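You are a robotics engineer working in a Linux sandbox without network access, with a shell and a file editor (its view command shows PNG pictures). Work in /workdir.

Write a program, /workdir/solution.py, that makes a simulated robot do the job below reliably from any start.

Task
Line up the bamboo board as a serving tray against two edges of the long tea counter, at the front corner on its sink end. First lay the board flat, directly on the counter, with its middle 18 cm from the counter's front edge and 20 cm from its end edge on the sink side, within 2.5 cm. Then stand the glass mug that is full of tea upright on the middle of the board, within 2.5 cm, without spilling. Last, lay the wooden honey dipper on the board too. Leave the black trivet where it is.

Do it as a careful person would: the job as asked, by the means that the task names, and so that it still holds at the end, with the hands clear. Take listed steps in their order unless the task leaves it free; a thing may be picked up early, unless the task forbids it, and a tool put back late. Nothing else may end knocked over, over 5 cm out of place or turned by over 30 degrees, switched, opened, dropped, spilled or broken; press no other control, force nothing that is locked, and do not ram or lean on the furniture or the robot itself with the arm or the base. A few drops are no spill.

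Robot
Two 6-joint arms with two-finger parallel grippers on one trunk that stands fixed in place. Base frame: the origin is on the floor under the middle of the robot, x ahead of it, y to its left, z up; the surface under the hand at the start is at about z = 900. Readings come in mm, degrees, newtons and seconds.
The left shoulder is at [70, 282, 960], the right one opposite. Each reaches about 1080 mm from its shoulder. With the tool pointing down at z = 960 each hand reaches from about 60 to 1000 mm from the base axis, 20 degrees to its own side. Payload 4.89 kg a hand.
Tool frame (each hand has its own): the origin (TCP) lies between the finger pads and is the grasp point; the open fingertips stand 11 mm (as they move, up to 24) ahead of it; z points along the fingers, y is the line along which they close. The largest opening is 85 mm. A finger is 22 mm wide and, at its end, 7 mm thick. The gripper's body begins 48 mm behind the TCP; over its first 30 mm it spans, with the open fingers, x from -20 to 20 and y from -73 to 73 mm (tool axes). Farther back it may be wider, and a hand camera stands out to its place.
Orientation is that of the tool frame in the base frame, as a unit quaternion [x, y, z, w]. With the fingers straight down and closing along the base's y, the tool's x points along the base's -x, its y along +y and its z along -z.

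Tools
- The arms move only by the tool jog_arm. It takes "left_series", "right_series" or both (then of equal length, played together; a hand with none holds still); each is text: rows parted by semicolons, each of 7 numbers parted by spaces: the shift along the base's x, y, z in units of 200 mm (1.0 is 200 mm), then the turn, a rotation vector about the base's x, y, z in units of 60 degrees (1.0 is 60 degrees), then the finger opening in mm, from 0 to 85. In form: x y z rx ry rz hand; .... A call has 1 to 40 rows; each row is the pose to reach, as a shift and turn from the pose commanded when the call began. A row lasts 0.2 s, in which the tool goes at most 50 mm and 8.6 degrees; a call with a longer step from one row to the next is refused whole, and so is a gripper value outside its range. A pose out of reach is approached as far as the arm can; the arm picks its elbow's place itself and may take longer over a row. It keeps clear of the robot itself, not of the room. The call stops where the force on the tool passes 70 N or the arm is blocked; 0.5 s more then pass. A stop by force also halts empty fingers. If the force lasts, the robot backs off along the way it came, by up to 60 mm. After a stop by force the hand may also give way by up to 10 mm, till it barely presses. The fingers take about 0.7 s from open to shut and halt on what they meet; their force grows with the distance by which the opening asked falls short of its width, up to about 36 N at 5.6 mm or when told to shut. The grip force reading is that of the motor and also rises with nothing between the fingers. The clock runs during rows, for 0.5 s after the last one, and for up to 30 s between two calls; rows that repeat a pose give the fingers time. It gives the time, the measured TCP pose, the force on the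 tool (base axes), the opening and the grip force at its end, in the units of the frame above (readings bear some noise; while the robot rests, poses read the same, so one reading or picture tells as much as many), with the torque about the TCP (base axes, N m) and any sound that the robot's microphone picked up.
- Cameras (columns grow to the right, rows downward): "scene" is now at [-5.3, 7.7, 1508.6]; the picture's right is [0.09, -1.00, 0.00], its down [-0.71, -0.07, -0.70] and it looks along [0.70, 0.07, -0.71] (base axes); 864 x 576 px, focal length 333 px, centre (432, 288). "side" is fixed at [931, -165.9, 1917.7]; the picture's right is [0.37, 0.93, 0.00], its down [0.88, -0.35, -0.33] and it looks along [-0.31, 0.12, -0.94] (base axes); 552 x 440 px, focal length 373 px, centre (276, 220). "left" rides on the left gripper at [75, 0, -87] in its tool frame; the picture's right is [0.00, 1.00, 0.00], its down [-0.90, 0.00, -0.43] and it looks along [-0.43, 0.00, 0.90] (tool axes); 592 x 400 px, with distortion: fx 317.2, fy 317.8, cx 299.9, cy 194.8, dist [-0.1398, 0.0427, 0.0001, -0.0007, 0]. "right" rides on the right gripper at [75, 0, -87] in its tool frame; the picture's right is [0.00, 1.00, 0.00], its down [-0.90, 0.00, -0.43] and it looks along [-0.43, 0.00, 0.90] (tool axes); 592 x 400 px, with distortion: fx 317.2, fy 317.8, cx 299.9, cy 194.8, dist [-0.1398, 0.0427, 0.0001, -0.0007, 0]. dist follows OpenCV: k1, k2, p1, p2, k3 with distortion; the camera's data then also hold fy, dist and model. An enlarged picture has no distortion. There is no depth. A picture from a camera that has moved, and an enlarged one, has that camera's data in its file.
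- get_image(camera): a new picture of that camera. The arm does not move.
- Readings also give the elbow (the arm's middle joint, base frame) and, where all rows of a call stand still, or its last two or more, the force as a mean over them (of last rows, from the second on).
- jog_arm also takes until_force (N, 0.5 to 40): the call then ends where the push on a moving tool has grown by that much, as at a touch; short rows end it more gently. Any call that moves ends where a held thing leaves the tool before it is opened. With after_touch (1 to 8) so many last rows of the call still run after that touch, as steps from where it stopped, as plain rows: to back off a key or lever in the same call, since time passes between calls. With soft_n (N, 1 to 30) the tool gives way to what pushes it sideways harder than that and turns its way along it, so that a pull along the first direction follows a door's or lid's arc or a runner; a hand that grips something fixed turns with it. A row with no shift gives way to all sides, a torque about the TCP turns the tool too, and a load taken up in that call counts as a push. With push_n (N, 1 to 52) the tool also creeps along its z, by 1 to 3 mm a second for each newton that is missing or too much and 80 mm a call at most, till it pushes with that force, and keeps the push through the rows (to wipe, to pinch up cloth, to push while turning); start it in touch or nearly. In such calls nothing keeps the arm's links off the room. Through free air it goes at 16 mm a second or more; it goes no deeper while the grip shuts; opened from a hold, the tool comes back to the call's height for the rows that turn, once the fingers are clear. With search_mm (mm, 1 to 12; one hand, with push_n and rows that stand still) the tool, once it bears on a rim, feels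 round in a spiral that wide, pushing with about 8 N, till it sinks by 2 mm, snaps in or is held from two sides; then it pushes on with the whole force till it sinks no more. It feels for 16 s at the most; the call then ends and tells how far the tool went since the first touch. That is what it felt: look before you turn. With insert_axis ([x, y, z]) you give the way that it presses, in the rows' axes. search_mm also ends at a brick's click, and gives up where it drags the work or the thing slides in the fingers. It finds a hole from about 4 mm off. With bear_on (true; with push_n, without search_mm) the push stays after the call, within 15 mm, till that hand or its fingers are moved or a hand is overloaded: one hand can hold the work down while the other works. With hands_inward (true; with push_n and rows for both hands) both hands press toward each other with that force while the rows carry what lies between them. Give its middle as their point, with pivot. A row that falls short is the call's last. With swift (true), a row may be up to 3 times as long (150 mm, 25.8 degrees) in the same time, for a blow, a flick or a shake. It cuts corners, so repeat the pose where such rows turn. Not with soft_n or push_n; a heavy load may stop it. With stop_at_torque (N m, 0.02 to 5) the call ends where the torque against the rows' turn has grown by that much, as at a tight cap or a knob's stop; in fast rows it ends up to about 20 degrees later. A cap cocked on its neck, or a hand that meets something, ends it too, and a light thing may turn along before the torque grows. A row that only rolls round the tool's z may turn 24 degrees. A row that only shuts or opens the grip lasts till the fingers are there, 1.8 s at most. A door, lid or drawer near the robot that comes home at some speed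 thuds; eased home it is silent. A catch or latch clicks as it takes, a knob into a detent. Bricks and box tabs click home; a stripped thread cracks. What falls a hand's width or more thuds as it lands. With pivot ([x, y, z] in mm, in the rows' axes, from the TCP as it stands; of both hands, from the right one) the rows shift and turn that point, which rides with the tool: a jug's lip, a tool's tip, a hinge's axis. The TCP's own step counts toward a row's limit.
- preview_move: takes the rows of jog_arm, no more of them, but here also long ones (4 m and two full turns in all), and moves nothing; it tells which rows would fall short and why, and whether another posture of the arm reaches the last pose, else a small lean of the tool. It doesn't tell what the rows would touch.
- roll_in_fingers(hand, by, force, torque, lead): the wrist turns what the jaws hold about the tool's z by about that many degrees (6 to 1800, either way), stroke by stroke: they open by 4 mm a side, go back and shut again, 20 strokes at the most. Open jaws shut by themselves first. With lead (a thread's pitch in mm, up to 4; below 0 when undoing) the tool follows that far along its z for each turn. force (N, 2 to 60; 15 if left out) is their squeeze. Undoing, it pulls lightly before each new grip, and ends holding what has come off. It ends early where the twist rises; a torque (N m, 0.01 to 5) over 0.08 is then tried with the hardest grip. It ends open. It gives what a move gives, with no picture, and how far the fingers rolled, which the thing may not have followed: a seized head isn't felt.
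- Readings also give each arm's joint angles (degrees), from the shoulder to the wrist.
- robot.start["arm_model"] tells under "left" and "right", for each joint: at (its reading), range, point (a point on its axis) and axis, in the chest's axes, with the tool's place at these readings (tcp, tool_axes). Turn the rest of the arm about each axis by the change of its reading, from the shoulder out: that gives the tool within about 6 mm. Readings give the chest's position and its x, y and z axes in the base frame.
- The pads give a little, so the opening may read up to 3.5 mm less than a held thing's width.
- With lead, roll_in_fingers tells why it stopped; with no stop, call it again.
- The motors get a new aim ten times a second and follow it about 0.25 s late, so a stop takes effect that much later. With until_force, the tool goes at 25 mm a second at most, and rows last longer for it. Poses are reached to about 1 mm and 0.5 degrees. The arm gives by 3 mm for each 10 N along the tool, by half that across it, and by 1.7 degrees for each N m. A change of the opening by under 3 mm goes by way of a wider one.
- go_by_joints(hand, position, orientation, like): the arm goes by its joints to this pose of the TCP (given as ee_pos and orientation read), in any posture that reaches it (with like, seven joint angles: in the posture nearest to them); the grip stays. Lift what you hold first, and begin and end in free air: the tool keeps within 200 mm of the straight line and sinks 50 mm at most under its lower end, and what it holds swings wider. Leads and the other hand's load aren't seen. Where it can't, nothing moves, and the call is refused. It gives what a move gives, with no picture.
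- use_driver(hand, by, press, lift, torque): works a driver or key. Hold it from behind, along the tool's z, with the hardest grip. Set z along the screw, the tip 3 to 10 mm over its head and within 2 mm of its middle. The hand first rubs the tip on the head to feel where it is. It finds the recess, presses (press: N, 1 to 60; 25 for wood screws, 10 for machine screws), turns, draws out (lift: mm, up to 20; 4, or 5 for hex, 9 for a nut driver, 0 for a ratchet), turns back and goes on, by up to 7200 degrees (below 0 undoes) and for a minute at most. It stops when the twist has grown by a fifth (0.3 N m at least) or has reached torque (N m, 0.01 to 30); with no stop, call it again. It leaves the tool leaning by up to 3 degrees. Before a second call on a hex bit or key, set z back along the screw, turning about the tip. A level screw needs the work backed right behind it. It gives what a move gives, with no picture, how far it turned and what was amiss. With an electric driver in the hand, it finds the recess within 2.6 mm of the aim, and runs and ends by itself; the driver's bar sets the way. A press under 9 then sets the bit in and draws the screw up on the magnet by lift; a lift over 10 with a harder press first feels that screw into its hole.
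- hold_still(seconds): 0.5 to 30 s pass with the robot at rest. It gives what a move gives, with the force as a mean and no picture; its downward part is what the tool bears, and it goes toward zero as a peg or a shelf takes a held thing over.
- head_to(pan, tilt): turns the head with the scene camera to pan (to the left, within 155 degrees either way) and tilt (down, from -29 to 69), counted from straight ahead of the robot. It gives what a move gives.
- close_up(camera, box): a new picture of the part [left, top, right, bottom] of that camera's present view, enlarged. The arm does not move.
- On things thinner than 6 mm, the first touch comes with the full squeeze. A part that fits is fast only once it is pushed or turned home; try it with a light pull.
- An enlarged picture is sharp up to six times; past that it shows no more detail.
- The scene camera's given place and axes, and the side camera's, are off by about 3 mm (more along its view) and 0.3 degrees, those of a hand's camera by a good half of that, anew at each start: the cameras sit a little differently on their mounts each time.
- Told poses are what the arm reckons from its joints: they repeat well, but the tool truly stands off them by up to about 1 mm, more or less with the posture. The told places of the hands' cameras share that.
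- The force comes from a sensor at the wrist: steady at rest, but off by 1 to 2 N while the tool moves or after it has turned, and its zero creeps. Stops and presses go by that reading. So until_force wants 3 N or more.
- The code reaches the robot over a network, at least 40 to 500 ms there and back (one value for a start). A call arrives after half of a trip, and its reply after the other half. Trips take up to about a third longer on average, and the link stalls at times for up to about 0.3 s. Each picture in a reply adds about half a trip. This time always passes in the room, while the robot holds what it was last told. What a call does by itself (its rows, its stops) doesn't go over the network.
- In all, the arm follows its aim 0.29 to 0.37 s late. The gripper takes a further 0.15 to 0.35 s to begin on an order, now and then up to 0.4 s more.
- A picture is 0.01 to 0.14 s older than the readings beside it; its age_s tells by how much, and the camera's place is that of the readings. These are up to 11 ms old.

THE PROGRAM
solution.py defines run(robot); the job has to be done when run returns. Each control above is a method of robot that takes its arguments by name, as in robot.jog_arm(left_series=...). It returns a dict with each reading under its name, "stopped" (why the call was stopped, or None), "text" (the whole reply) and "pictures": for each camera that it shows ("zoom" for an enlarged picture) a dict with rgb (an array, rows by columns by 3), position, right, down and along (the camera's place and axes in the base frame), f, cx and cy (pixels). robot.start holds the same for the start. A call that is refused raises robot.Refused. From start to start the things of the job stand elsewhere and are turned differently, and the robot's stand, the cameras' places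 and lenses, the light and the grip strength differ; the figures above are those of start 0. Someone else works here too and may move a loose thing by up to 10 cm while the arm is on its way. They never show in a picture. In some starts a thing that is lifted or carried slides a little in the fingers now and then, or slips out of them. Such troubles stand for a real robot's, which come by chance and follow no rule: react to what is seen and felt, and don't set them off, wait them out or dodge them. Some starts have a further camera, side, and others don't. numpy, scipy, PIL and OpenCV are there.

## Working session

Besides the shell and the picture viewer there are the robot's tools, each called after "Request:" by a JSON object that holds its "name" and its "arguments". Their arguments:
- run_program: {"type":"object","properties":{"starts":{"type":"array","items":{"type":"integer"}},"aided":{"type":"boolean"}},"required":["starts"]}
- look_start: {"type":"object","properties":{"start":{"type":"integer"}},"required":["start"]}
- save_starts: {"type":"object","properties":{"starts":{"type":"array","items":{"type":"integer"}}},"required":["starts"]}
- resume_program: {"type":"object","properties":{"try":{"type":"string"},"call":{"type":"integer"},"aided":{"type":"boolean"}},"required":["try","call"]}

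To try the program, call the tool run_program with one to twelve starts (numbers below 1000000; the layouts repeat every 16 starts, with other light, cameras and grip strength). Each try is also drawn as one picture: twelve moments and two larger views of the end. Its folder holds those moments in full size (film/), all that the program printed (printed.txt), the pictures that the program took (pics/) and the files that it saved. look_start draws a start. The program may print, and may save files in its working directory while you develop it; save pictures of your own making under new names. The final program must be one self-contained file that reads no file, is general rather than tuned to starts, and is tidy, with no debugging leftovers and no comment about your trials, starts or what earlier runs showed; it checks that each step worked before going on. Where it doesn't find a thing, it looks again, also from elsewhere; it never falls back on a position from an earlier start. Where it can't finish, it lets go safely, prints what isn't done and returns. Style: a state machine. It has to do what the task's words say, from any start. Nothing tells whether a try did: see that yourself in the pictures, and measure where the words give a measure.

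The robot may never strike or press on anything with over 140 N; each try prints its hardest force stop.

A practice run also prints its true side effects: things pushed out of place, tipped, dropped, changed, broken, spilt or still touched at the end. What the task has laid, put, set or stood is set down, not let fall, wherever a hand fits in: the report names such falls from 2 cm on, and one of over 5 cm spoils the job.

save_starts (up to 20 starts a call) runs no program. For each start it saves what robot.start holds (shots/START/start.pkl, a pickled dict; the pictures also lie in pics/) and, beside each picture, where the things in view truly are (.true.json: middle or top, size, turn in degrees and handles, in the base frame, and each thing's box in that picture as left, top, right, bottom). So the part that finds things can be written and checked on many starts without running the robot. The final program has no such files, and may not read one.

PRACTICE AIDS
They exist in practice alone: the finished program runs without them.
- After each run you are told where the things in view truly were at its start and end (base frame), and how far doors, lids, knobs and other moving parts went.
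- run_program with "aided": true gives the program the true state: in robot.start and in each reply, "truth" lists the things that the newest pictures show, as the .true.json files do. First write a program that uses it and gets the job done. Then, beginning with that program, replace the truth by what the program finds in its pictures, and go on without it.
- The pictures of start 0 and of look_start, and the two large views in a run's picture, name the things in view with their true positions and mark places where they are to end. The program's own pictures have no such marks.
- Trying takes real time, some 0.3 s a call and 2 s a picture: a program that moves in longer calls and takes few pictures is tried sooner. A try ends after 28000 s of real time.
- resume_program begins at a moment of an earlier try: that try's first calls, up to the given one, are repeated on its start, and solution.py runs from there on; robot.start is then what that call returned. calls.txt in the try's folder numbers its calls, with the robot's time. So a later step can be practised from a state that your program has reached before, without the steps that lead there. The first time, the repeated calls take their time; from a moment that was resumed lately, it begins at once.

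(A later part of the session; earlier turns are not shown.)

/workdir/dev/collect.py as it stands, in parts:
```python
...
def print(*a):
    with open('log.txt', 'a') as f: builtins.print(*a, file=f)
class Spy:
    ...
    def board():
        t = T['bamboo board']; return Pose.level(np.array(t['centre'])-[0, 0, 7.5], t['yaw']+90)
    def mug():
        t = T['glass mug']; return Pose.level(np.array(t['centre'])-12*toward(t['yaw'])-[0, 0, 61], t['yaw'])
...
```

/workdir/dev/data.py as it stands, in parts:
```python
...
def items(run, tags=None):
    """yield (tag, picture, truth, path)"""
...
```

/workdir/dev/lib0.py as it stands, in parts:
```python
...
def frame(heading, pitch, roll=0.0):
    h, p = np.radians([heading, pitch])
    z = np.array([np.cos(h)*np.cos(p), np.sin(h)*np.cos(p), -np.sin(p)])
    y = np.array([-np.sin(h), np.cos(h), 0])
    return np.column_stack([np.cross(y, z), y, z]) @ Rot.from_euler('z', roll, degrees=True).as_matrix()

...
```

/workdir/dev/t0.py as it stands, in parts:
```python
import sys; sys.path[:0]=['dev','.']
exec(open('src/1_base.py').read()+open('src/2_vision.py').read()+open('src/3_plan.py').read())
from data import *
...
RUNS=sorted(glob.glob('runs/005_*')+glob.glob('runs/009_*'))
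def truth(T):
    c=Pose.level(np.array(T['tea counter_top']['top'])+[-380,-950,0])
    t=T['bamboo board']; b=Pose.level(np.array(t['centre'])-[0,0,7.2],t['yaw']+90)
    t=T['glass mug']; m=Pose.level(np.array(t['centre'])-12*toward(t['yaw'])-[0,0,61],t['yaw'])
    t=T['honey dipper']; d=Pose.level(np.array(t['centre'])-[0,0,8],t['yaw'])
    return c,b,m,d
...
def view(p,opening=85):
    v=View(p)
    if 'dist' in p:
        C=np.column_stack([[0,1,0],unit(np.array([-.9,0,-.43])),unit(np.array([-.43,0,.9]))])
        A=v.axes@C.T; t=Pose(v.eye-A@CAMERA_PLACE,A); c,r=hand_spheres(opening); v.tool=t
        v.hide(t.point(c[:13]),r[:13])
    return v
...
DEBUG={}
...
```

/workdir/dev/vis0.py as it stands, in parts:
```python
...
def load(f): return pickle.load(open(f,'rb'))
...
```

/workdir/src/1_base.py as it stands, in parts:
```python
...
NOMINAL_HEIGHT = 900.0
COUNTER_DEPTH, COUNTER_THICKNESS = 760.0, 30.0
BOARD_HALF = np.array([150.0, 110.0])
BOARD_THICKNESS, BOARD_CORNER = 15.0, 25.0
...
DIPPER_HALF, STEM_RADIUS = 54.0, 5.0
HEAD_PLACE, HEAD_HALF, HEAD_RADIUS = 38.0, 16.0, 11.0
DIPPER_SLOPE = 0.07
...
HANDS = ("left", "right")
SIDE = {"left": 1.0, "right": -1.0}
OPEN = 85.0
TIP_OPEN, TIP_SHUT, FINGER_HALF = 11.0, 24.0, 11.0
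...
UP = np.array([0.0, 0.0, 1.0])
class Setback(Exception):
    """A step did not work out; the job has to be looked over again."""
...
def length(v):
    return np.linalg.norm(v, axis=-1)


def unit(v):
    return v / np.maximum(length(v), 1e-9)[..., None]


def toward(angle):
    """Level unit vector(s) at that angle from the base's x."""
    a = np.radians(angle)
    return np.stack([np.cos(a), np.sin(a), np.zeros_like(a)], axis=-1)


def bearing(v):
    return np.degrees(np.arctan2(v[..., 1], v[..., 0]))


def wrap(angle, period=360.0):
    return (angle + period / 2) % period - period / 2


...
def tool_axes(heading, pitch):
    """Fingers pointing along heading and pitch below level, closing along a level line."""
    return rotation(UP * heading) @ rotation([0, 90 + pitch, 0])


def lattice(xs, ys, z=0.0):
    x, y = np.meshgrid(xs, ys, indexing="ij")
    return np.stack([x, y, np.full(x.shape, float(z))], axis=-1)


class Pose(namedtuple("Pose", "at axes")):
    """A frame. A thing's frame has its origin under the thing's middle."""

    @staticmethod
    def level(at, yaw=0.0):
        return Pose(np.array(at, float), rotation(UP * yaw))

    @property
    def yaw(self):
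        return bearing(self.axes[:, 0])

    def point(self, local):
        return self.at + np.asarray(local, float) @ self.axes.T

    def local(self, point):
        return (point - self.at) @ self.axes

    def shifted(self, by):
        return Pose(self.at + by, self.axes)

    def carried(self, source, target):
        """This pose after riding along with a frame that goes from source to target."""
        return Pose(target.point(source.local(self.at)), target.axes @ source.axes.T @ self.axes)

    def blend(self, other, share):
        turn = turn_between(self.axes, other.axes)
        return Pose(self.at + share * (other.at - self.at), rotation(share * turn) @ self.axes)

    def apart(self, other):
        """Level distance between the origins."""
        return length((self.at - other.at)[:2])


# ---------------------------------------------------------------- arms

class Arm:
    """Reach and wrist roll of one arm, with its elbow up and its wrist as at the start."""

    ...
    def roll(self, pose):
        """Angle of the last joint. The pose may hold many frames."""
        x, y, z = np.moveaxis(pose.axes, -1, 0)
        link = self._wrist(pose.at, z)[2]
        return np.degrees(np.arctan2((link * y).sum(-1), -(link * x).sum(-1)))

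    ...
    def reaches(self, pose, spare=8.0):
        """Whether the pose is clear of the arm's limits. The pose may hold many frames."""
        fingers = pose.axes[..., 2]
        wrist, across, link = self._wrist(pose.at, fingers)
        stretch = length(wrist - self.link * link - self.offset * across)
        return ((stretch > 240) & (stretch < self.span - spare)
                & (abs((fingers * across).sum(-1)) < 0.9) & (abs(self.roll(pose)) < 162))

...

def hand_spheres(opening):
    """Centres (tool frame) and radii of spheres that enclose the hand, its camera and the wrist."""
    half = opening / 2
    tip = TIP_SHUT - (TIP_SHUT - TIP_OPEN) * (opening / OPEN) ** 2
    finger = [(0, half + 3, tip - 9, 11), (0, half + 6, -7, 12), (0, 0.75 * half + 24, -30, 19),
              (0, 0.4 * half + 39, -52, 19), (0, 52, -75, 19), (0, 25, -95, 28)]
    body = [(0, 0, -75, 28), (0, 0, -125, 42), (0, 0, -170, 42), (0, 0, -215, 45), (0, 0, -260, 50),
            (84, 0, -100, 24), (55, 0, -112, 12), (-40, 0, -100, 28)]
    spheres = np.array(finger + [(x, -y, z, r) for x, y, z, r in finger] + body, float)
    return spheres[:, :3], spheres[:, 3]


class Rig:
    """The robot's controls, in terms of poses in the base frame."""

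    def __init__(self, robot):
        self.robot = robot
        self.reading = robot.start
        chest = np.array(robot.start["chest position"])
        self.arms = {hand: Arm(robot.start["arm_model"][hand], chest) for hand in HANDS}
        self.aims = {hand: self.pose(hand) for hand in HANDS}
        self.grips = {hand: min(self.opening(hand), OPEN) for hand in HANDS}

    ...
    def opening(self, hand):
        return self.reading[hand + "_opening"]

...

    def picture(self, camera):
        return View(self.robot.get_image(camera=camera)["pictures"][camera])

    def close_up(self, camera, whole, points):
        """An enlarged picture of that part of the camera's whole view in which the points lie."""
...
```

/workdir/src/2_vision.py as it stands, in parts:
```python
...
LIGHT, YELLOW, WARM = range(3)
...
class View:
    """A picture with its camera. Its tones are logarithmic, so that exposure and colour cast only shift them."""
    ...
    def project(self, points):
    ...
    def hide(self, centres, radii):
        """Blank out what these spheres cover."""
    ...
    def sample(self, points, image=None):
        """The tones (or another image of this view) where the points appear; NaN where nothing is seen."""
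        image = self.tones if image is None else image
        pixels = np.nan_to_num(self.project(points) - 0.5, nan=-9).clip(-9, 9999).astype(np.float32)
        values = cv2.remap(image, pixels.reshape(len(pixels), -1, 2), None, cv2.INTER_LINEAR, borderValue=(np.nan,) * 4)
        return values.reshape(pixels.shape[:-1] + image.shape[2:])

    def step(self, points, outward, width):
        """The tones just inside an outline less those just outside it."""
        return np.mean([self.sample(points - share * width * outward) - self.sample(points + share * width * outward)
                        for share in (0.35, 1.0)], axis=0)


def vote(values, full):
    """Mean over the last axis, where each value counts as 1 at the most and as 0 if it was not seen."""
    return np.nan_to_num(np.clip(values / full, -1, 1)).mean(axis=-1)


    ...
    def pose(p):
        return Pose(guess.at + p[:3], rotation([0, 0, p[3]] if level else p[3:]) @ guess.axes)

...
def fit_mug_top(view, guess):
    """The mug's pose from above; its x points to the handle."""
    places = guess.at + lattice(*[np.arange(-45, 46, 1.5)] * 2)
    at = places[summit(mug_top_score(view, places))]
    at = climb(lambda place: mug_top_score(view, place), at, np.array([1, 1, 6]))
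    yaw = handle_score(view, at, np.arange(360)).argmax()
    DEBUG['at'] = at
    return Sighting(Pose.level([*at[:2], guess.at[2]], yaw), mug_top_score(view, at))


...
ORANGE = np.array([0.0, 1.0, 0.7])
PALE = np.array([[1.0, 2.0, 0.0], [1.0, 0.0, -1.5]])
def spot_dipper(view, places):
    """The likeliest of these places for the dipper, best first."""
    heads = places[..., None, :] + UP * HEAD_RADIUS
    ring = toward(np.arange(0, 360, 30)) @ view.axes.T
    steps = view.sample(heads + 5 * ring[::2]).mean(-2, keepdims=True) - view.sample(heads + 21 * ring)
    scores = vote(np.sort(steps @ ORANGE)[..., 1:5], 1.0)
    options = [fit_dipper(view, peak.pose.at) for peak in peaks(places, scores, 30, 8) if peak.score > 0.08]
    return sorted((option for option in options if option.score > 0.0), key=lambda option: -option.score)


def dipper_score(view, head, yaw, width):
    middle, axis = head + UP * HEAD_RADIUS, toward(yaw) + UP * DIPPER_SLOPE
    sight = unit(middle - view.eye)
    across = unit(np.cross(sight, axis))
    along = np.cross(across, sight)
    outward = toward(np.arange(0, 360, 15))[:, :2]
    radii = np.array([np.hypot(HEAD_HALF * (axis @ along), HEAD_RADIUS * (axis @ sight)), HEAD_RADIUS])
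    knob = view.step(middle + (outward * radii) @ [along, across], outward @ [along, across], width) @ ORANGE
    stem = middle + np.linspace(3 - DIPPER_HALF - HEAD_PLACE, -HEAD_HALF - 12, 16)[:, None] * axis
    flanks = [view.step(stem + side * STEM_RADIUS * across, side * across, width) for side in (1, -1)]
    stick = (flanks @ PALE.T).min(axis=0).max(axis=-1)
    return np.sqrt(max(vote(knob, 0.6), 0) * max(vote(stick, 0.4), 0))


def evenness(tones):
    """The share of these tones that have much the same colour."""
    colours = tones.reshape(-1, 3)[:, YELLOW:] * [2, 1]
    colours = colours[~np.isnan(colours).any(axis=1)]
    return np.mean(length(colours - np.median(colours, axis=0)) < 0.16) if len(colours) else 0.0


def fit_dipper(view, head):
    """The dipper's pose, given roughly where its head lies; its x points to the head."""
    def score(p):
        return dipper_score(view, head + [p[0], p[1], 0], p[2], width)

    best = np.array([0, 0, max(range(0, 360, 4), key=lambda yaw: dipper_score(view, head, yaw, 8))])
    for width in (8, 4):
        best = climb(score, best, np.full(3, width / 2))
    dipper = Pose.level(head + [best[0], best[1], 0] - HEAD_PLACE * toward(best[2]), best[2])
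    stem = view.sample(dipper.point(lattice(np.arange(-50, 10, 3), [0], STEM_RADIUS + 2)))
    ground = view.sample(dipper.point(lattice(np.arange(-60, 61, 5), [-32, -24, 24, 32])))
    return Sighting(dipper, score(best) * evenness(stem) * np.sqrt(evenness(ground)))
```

View /workdir/pics/a.png

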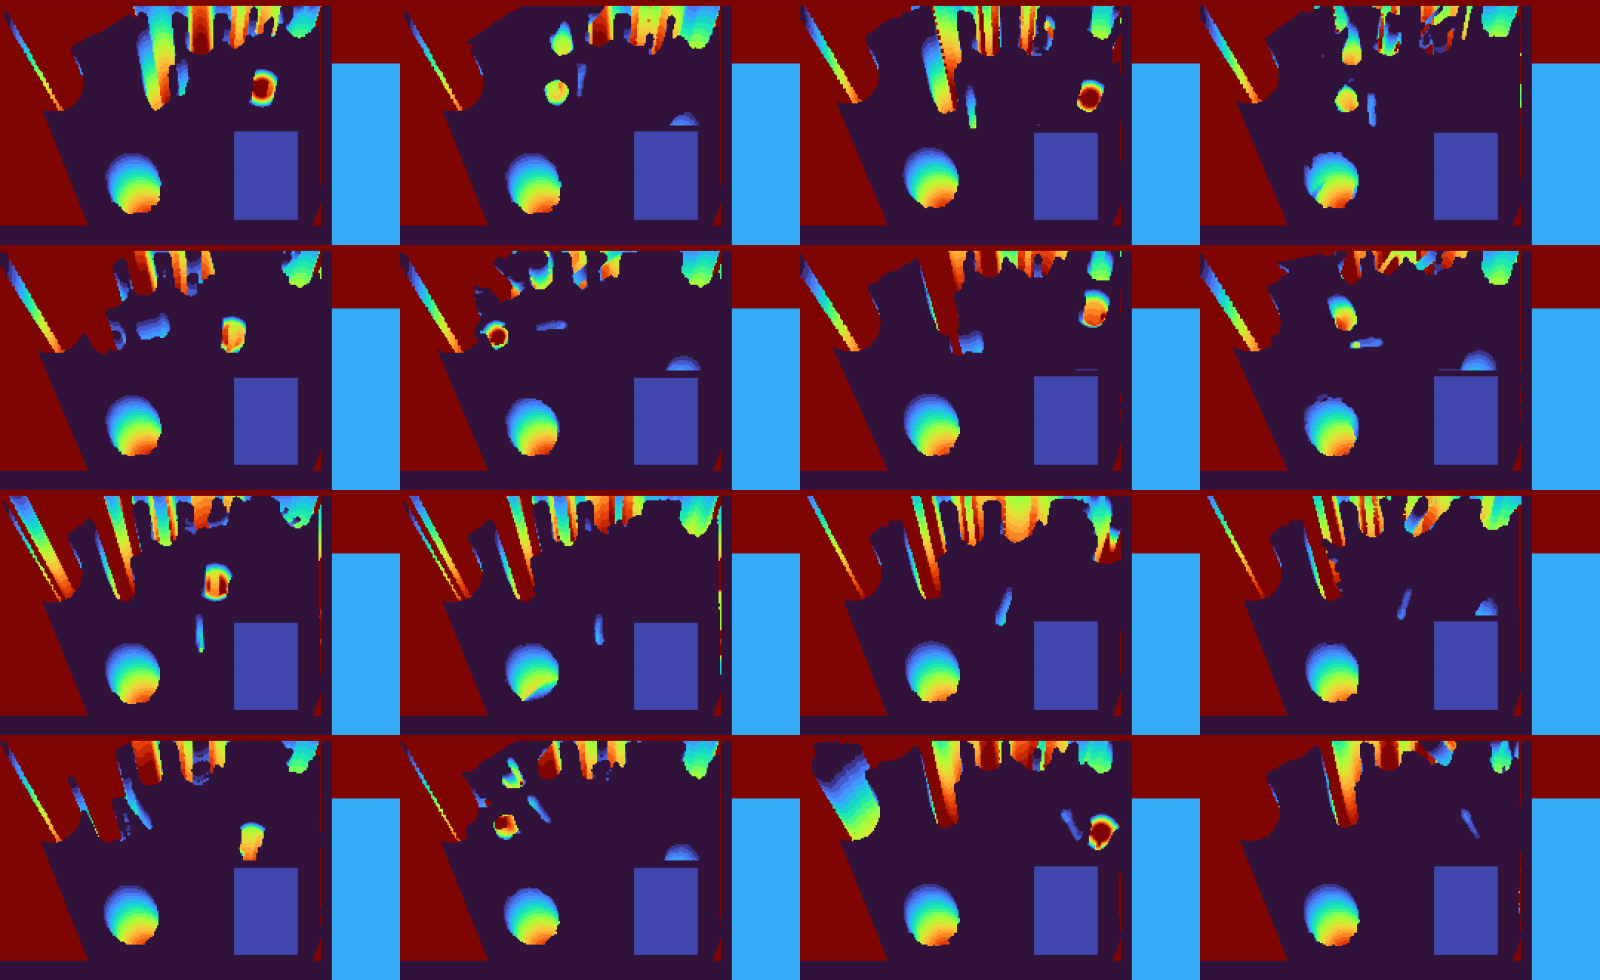

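```bash
cd /workdir && python3 - <<'EOF'
s=open('src/1_base.py').read()
a=s.index("class Pose("); b=s.index("    def blend(")
s=s[:a]+'''class Pose(namedtuple("Pose", "at axes")):
    """A frame, or an array of frames. A thing's frame has its origin under the thing's middle."""

    @staticmethod
    def level(at, yaw=0.0):
        x, y = toward(yaw), toward(yaw + 90)
        return Pose(np.array(at, float), np.stack([x, y, np.cross(x, y)], axis=-1))

    @property
    def yaw(self):
        return bearing(self.axes[..., 0])

    @property
    def tilt(self):
        return np.degrees(np.arcsin(length(self.axes[:2, 2])))

    def pick(self, index):
        return Pose(self.at[index], self.axes[index])

    def point(self, local):
        return self.at + np.asarray(local, float) @ self.axes.T

    def points(self, local):
        """A list of local points, as placed by each of the frames."""
        return self.at[..., None, :] + local @ self.axes.swapaxes(-1, -2)

    def local(self, point):
        return (point - self.at) @ self.axes

    def shifted(self, by):
        return Pose(self.at + by, self.axes)

    def carried(self, source, target):
        """This pose after riding along with a frame that goes from source to target(s)."""
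        return Pose(target.at + target.axes @ source.local(self.at), target.axes @ source.axes.T @ self.axes)

'''+s[b:]
s=s.replace("return length((self.at - other.at)[:2])","return length((self.at - other.at)[..., :2])")
s=s.replace(' The pose may hold many frames.','')
a=s.index("    def picture(self, camera):")
s=s[:a]+'''    def rest(self, seconds):
        self.reading = self.robot.hold_still(seconds=seconds)

    def turn_head(self, pan):
        """Turn the head down to the counter and return its whole view."""
        self.reading = self.robot.head_to(pan=pan, tilt=42)
        self.lenses["scene"] = self.look("scene")
        return self.lenses["scene"]

    def look(self, camera, points=None):
        """A new picture: the camera's whole view or, enlarged, the part in which the points lie."""
        if points is None:
            view = View(self.robot.get_image(camera=camera)["pictures"][camera])
        else:
            lens = self.lenses[camera]
            if camera in HANDS:
                points = self.first_poses[camera].point(self.pose(camera).local(points))
            pixels = np.nan_to_num(lens.project(points)).reshape(-1, 2)
            low = np.clip(pixels.min(axis=0), 0, lens.size - 60)
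            high = np.clip(pixels.max(axis=0), low + 60, lens.size)
            view = View(self.robot.close_up(camera=camera, box=[int(n) for n in (*low, *high)])["pictures"]["zoom"])
        if camera in HANDS:
            centres, radii = finger_spheres(self.opening(camera))
            view.hide(self.pose(camera).point(centres), radii)
        return view


'''
s=s.replace("""        self.aims = {hand: self.pose(hand) for hand in HANDS}
""","""        self.first_poses = {hand: self.pose(hand) for hand in HANDS}
        self.lenses = {camera: View(picture) for camera, picture in robot.start["pictures"].items()}
        self.aims = dict(self.first_poses)
""")
a=s.index("def hand_spheres"); b=s.index("class Rig")
s=s[:a]+'''def spheres(rows):
    """Centres and radii, from rows of x, y, z and radius."""
    rows = np.array(rows, float)
    return rows[:, :3], rows[:, 3]


def joined(*shapes):
    return tuple(np.concatenate(parts) for parts in zip(*shapes))


def finger_spheres(opening):
    half = opening / 2
    tip = TIP_SHUT - (TIP_SHUT - TIP_OPEN) * (opening / OPEN) ** 2
    finger = [(half + 3, tip - 9, 11), (half + 6, -7, 12), (0.75 * half + 24, -30, 19),
              (0.4 * half + 39, -52, 19), (52, -75, 19), (25, -95, 28)]
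    return spheres([(0, side * y, z, radius) for side in (1, -1) for y, z, radius in finger])


def hand_spheres(opening):
    """Spheres in the tool frame that enclose the hand, its camera and the wrist."""
    return joined(finger_spheres(opening), spheres([
        (0, 0, -75, 28), (0, 0, -125, 42), (0, 0, -170, 42), (0, 0, -215, 45), (0, 0, -260, 50),
        (84, 0, -100, 24), (55, 0, -112, 12), (-40, 0, -100, 28)]))


'''+s[b:]
open('src/1_base.py','w').write(s)

s=open('src/2_vision.py').read()
a=s.index("def dipper_score"); b=s.index("def evenness")
s=s[:a]+'''def dipper_scores(view, head, yaw, width):
    """How well the head and the stem fit a dipper whose head lies on that place."""
    middle, axis = head + UP * HEAD_RADIUS, toward(yaw) + UP * DIPPER_SLOPE
    sight = unit(middle - view.eye)
    across = unit(np.cross(sight, axis))
    along = np.cross(across, sight)
    outward = toward(np.arange(0, 360, 15))[:, :2]
    radii = np.array([np.hypot(HEAD_HALF * (axis @ along), HEAD_RADIUS * (axis @ sight)), HEAD_RADIUS])
    knob = view.step(middle + (outward * radii) @ [along, across], outward @ [along, across], width) @ ORANGE
    stem = middle + np.linspace(3 - DIPPER_HALF - HEAD_PLACE, -HEAD_HALF - 12, 16)[:, None] * axis
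    flanks = [view.step(stem + side * STEM_RADIUS * across, side * across, width) for side in (1, -1)]
    return np.maximum([vote(knob, 0.6), vote((flanks @ PALE.T).min(axis=0).max(axis=-1), 0.4)], 0)


'''+s[b:]
s=s.replace("return dipper_score(view, head + [p[0], p[1], 0], p[2], width)","return np.sqrt(dipper_scores(view, head + [p[0], p[1], 0], p[2], width).prod())").replace("key=lambda yaw: dipper_score(view, head, yaw, 8))","key=lambda yaw: dipper_scores(view, head, yaw, 8).prod())")
s=s.replace("if option.score > 0.0)","if option.score > 0.35)")
s=s.replace("    DEBUG['at'] = at\n","").replace("lattice(*[np.arange(-45, 46, 1.5)] * 2)","lattice(*[np.arange(-120, 121, 2.5)] * 2)")
s=s.rstrip('\n')+'\n\n\n'
open('src/2_vision.py','w').write(s)
EOF
cat > src/3_plan.py <<'EOF'
# ---------------------------------------------------------------- obstacles

def board_margin(board, points):
    """How far inside the board's edge the points lie; negative outside it."""
    return (BOARD_HALF - abs(board.local(points)[..., :2])).min(axis=-1)


def resting(places, board):
    """Places on the counter, those under the board raised to its top."""
    top = board.at[2] + BOARD_THICKNESS
    return places + UP * ((top - places[..., 2]) * (board_margin(board, places) > 0))[..., None]


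def from_stick(frame, points, first, last):
    """Level distance of the points from the part of the frame's x axis between first and last."""
    x, y, _ = np.moveaxis(frame.local(points), -1, 0)
    return np.hypot(x - np.clip(x, first, last), y)


def clutter_mask(view, bare):
    """1 where the picture does not look like the counter, which most of the bare places show; NaN where it is hidden."""
    def oddness(tones):
        return np.sqrt((((tones - middle) @ weights) * (tones - middle)).sum(-1))

    smooth = cv2.GaussianBlur(view.tones, (0, 0), 1.5)
    samples = view.sample(bare, smooth).reshape(-1, 3)
    usual = samples = samples[~np.isnan(samples).any(axis=1)]
    if len(samples) < 100:
        return np.full(smooth.shape[:2], np.nan, np.float32)
    for _ in range(4):
        middle = np.median(usual, axis=0)
        weights = np.linalg.inv(np.cov(usual.T) + np.diag([0.1, 0.008, 0.015]) ** 2)
        usual = samples[oddness(samples) <= np.percentile(oddness(samples), 75)]
    grain = cv2.GaussianBlur(abs(view.tones - cv2.GaussianBlur(smooth, (0, 0), 2))[..., LIGHT], (0, 0), 1.5)
    mask = np.uint8((oddness(smooth) > 5.5) | (grain > max(0.018, 3 * np.nanmedian(grain))))
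    mask = cv2.morphologyEx(mask, cv2.MORPH_CLOSE, cv2.getStructuringElement(cv2.MORPH_ELLIPSE, (15, 15)))
    patches = ndimage.label(mask == 0)[0]
    seen_through_glass = np.bincount(patches.ravel())[patches] < 0.03 * mask.size
    return np.where(np.isnan(grain), np.nan, mask | seen_through_glass).astype(np.float32)


class Terrain:
    """How high things stand on the counter, carved out of their outlines in several views."""

    CELL, LAYER, TALLEST, BESIDE_SINK = 5.0, 10.0, 200.0, 45.0
    ROOM, OUT_OF_REACH = 15.0, 1e5

    def __init__(self, corner, board, views):
        self.corner, self.board, self.fields = corner, board, {}
        self.cells = lattice(np.arange(-50, COUNTER_DEPTH + 20, self.CELL), np.arange(-250, WORK_LENGTH + 100, self.CELL))
        self.places = corner.point(self.cells)
        x, y, _ = np.moveaxis(self.cells, -1, 0)
        counter = (x > 20) & (x < COUNTER_DEPTH) & (y > 20) & (board_margin(board, self.places) < -22)
        levels = np.arange(self.LAYER / 2, self.TALLEST, self.LAYER)
        solid = np.ones((len(levels), *x.shape), bool)
        for view in views:
            mask = clutter_mask(view, self.places[counter][::7])
            solid &= ~np.array([view.sample(self.places + UP * level, mask) < 0.5 for level in levels])
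        solid[:-1] |= solid[1:]
        self.heights = ndimage.grey_opening(self.LAYER * np.cumprod(solid, axis=0).sum(axis=0) * counter, 3)
        self.heights[y < -20] = np.where(x > COUNTER_DEPTH - 200, self.TALLEST, self.BESIDE_SINK)[y < -20]
        self.heights[x >= COUNTER_DEPTH] = np.inf

    def cap(self, region, height):
        self.heights[region] = np.minimum(self.heights[region], height)

    def _field(self, with_board):
        """Distance to the nearest obstacle, for each cell and height."""
        if with_board not in self.fields:
            heights = self.heights + with_board * (resting(self.places, self.board) - self.places)[..., 2]
            free = np.arange(0, 300, self.CELL) + 1e-3 * (heights[..., None] == 0) > heights[..., None]
            self.fields[with_board] = self.CELL * ndimage.distance_transform_edt(free)
        return self.fields[with_board]

    def strain(self, arm, poses, shape, with_board=False):
        """A cost for each of the hand's poses: zero if the arm reaches it with room all round the shape's spheres."""
        centres, radii = shape
        points = self.corner.local(poses.points(centres))
        index = np.moveaxis(points - self.cells[0, 0], -1, 0) / self.CELL
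        room = ndimage.map_coordinates(self._field(with_board), index, order=1, mode="nearest")
        floor = 0 if with_board else BOARD_THICKNESS
        bulky = radii > FINGER_HALF + 1
        room = np.where(bulky, np.minimum(room, points[..., 2] - floor), room) - radii
        return np.maximum(self.ROOM - room.min(axis=-1), 0) ** 2 + self.OUT_OF_REACH * ~arm.reaches(poses)


# ---------------------------------------------------------------- planning

Plan = namedtuple("Plan", "cost hand ready grasp held route")
TOUCHING = (Terrain.ROOM + 2) ** 2


def plan_route(terrain, arm, grasp, held, target, shape, lifts):
    """The cost and the hand's poses for carrying what is held to above target, as low and straight as may be."""
    turn = wrap(target.yaw - held.yaw)
    ends = np.array([[*held.at, held.yaw], [*target.at[:2], held.at[2], held.yaw + turn]])
    detours = [np.zeros(3), *(90 * toward(np.arange(0, 360, 45)))]
    vias = [[*(ends[0, :3] + share * (ends[1] - ends[0])[:3] + detour), held.yaw + turned * turn]
            for detour, share, turned in product(detours, (0.5, 0, 1), (0.5, 0, 1))]
    routes = np.array([np.array([ends[0], via, ends[1]]) + [0, 0, lift, 0] for lift, via in product(lifts, vias)])
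    path = np.concatenate([np.linspace(routes[:, leg], routes[:, leg + 1], 14, axis=1) for leg in (0, 1)], axis=1)
    strains = terrain.strain(arm, grasp.carried(held, Pose.level(path[..., :3], path[..., 3])), shape)
    costs = (strains.max(axis=1) + strains.mean(axis=1) + 3 * (routes[:, 0, 2] - held.at[2] - lifts[0])
             + 0.1 * length(np.diff(routes, axis=1)).sum(axis=1))
    return costs.min(), [grasp.carried(held, Pose.level(row[:3], row[3])) for row in routes[costs.argmin()]]


def loaded_hand(grasp, held, opening, shape):
    """The spheres of the hand together with those of what it holds, which are given in that thing's frame."""
    centres, radii = shape
    return joined(hand_spheres(opening), (grasp.local(held.point(centres)), radii))


def best_plan(plans, thing):
    plans = [plan for plan in plans if plan.cost < 5 * TOUCHING]
    if not plans:
        raise Setback(f"there is no clear way to move the {thing}")
    return min(plans, key=lambda plan: plan.cost)


MUG_SPHERES = spheres([(*(24 * toward(angle) + 10 * UP), 10) for angle in range(0, 360, 45)]
                      + [(0, 0, 50, 34), (0, 0, 95, 40), (52, 0, 60, 12), (52, 0, 85, 12)])
MUG_GRASP = Pose(np.array([-9.0, 0.0, 91.0]), tool_axes(0, 45))
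MUG_STANDOFF = 85.0


def plan_mug(terrain, arms, mug, target, sight):
    """Grip the glass from the side with the handle clear of the fingers, and arrive side-on to the head's sight."""
    plans = []
    for hand, off_handle in product(HANDS, (*range(-48, 49, 12), 162, 171, 180, 189, 198)):
        arm, held = arms[hand], Pose.level(mug.at, mug.yaw + off_handle)
        grasp = MUG_GRASP.carried(Pose.level([0, 0, 0]), held)
        ready = grasp.shifted(-MUG_STANDOFF * held.axes[:, 0])
        approach = np.array([grasp.at, (grasp.at + ready.at) / 2, ready.at, ready.at + 60 * UP])
        strain = terrain.strain(arm, Pose(approach, grasp.axes), hand_spheres(OPEN)).max()
        arrival = Pose.level(target, sight - 80 * SIDE[hand])
        if strain < TOUCHING and abs(wrap(arrival.yaw - held.yaw)) < 160:
            shape = loaded_hand(grasp, held, OPEN, MUG_SPHERES)
            cost, route = plan_route(terrain, arm, grasp, held, arrival, shape, (28, 42, 130))
            cost += (strain + abs(wrap(held.yaw - bearing(mug.at - arm.base))) + 0.5 * abs(wrap(off_handle, 180))
                     + 0.5 * max(-SIDE[hand] * target[1], 0))
            plans.append(Plan(cost, hand, ready, grasp, held, route))
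    return best_plan(plans, "mug")


DIPPER_SPHERES = spheres([(x, 0, 8, 8) for x in (-48, -28, -8, 12)] + [(x, 0, 11, 11) for x in (30, 44)])
DIPPER_OPENING = 30.0


def dipper_grasp(dipper, spot, skew, flip, lean):
    """The fingertips astride the stem, and the dipper as it will lie once they have squared it up."""
    point, axes = dipper.point([spot, 0, 0]), tool_axes(dipper.yaw + skew + flip, 90 + lean)
    at = point - (TIP_SHUT - 6) * axes[:, 2]
    at[2] = point[2] + FINGER_HALF * abs(axes[2, 0]) - TIP_SHUT * axes[2, 2]
    return Pose(at, axes), Pose.level(point - spot * toward(dipper.yaw + skew), dipper.yaw + skew)


def dipper_berths(board, mug):
    """Poses for the dipper on the board, each with a cost that keeps it from the board's edge and from the mug."""
    x, y, yaw = np.array(list(product(range(-115, 116, 10), range(-80, 81, 10), range(0, 360, 15))), float).T
    berths = Pose.level(board.point(np.column_stack([x, y, np.full(len(x), BOARD_THICKNESS)])), board.yaw + yaw)
    points = berths.points(DIPPER_SPHERES[0])
    spare = np.minimum.reduce([board_margin(board, points) - 26, from_stick(mug, points, 0, 0) - 66,
                               from_stick(mug, points, 0, 85) - 22]).min(axis=1)
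    return berths.pick(spare > 0), 3 * np.maximum(15 - spare[spare > 0], 0)


def plan_dipper(terrain, arms, dipper, berths, berth_costs):
    """Pinch the stem, leaning along it as far as the reach and the neighbours ask, and take it to the best berth."""
    on_counter = dipper.at[2] < terrain.corner.at[2] + 5
    open_hand = hand_spheres(DIPPER_OPENING)
    options = []
    for spot, skew, flip, lean in product((-38, -27, -16, -5), (-24, -12, 0, 12, 24), (0, 180), range(-50, 51, 10)):
        grasp, held = dipper_grasp(dipper, spot, skew, flip, lean)
        ready = grasp.shifted(10 * UP - 50 * grasp.axes[:, 2])
        approach = Pose(np.array([grasp.at, (grasp.at + ready.at) / 2, ready.at, ready.at + 30 * UP]), grasp.axes)
        for hand in HANDS:
            strain = terrain.strain(arms[hand], approach, open_hand, on_counter).max()
            if strain < TOUCHING:
                cost = 2 * strain + 0.7 * abs(spot + 14) + 1.5 * abs(skew) + lean ** 2 / 40
                options.append(Plan(cost, hand, ready, grasp, held, None))
    plans = []
    for plan in sorted(options, key=lambda option: option.cost)[:30]:
        arm, turns = arms[plan.hand], abs(wrap(berths.yaw - plan.held.yaw))
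        releases = plan.grasp.carried(plan.held, berths)
        wound_up = (turns > 150) | (abs(arm.roll(releases) - arm.roll(plan.grasp)) > 180)
        costs = (2 * terrain.strain(arm, releases, open_hand) + berth_costs + 0.15 * turns
                 + 0.1 * berths.apart(plan.held) + Terrain.OUT_OF_REACH * wound_up)
        shape = loaded_hand(plan.grasp, plan.held, 2 * STEM_RADIUS, DIPPER_SPHERES)
        cost, route = plan_route(terrain, arm, plan.grasp, plan.held, berths.pick(costs.argmin()), shape, (30, 45, 160))
        plans.append(plan._replace(cost=plan.cost + costs.min() + cost, route=route))
    return best_plan(plans, "dipper")


EOF
sed -i 's/^COUNTER_DEPTH, COUNTER_THICKNESS = 760.0, 30.0/&\nWORK_LENGTH = 1000.0/' src/1_base.py
cat > dev/t6.py <<'EOF'
exec(open('dev/t0.py').read())
import pickle
st=pickle.load(open('shots/0/start.pkl','rb')); arms={h:Arm(st['arm_model'][h],np.array(st['chest position'])) for h in HANDS}
np.set_printoptions(precision=0)
for r in RUNS:
    D={tag:(view(p),T) for tag,p,T,_ in items(r,['zone0','zone1','zone2','mugtop','diptop','dipside'])}
    b0=truth(D['zone0'][1])[1]
    c,b,m,d=truth(D['zone1'][1]); t=time.time()
    T=Terrain(c,b,[D[k][0] for k in ('zone1','mugtop')]); T.cap(board_margin(b0,T.places)>-10,18); T.cap(from_stick(m,T.places,0,0)<80,0)
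    try:
        p=plan_mug(T,arms,m,b.point([0,0,15]),bearing(b.at)); out=[r[-2:],round(p.cost),p.hand[0],'hd',round(p.held.yaw),'off',round(wrap(p.held.yaw-m.yaw)),p.route[1].at-(p.route[0].at+p.route[2].at)/2,round(p.route[0].at[2]-p.grasp.at[2])]
    except Setback as e: out=[r[-2:],e]
    t1=time.time();c,b,m,d=truth(D['zone2'][1])
    T=Terrain(c,b,[D[k][0] for k in ('zone2','diptop','dipside')]); T.cap(board_margin(b0,T.places)>-10,18)
    q=from_stick(d,T.places,-54,54); T.cap((q<16)|(q<32)&(T.heights<=60),0)
    T.heights[(from_stick(m,T.places,0,0)<46)|(from_stick(m,T.places,0,60)<14)]=141
    try:
        p=plan_dipper(T,arms,d,*dipper_berths(b,m)); e=p.held.carried(p.grasp,p.route[-1])
        out+=['|',round(p.cost),p.hand[0],'strain',round(float(T.strain(arms[p.hand],p.grasp,hand_spheres(30),True))),'lean',round(p.grasp.tilt),'skew',round(wrap(p.held.yaw-d.yaw)),'s',round(d.local(p.grasp.point([0,0,18]))[0]),'to',b.local(e.at),round(e.yaw),'turn',round(wrap(e.yaw-d.yaw)),p.route[1].at-(p.route[0].at+p.route[2].at)/2]
    except Setback as e: out+=[e]
    print(*out)
print(t1-t,time.time()-t1)
EOF
sed -i 's/c,r=hand_spheres(opening); v.tool=t/c,r=finger_spheres(opening); v.tool=t/' dev/t0.py; python3 dev/t6.py 2>&1 | tail -20
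```

```text
16 49 r hd 14 off -36 [-1. -0.  0.] 28 | 306 l strain 40 lean 50 skew 24 s -38 to [-85.  30.  30.] 60 turn 68 [-209.  -49.    0.]
17 81 r hd 39 off -48 [-0. -0.  0.] 28 | 83 l strain 0 lean 10 skew 0 s -16 to [105.  20.  30.] -90 turn -93 [-4.  4.  0.]
18 83 r hd -31 off -162 [-3. -1.  0.] 28 | 65 l strain 0 lean 10 skew 0 s -16 to [95. 20. 30.] -105 turn -103 [-4.  6.  0.]
19 55 r hd 8 off -162 [-1. -1.  0.] 28 | 94 l strain 0 lean 10 skew 0 s -16 to [95. 20. 30.] -105 turn -21 [0. 0. 0.]
20 38 r hd 10 off -162 [-1. -0.  0.] 28 | 52 l strain 0 lean 10 skew 0 s -16 to [95. 20. 30.] -105 turn -74 [-1.  4.  0.]
21 48 r hd 22 off -24 [-0. -0.  0.] 28 | 97 l strain 0 lean 10 skew 0 s -27 to [105.  30.  30.] -105 turn 49 [1. 2. 0.]
22 84 r hd 68 off 162 [-0. -0.  0.] 28 | 73 r strain 0 lean 10 skew 0 s -16 to [ 95. -10.  30.] 105 turn 24 [ 21. -89.   0.]
23 109 r hd -36 off 48 [179. -41.   0.] 28 | 143 l strain 0 lean 0 skew -12 s -16 to [-95.  30.  30.] -75 turn 8 [-178.  -63.    0.]
24 53 r hd 36 off 162 [-0. -0.  0.] 28 | 66 l strain 0 lean 0 skew 0 s -16 to [65. 80. 30.] -180 turn -2 [0. 0. 0.]
25 55 r hd 8 off -48 [-1. -1.  0.] 28 | 84 l strain 0 lean 20 skew 0 s -16 to [115.  30.  30.] 90 turn -40 [ 0. -1.  0.]
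26 95 r hd -25 off 48 [187. -63.   0.] 28 | 109 l strain 0 lean 20 skew 0 s -16 to [-75.  70.  30.] -180 turn 19 [-80.  -4.   0.]
27 35 r hd 12 off 12 [-1. -1.  0.] 28 | 117 l strain 0 lean 20 skew 0 s -5 to [-95.  30.  30.] 105 turn -3 [-169.  -38.    0.]
28 66 r hd 36 off -48 [116.  27.   0.] 28 | 143 l strain 0 lean 20 skew -12 s -16 to [105.  20.  30.] -90 turn -130 [-9.  6.  0.]
29 40 r hd 8 off -162 [-1. -1.  0.] 28 | 56 r strain 0 lean 10 skew 0 s -16 to [105. -20.  30.] 90 turn 62 [-1. -2.  0.]
30 56 r hd -8 off -162 [-1. -1.  0.] 28 | 71 r strain 0 lean 0 skew 0 s -16 to [95. 30. 30.] -105 turn 52 [1. 1. 0.]
31 48 r hd 13 off 36 [-1. -1.  0.] 28 | 101 l strain 0 lean 10 skew 0 s -16 to [-95.  20.  30.] -75 turn -24 [-144.  -79.    0.]
1.0253207683563232 2.023155689239502
```

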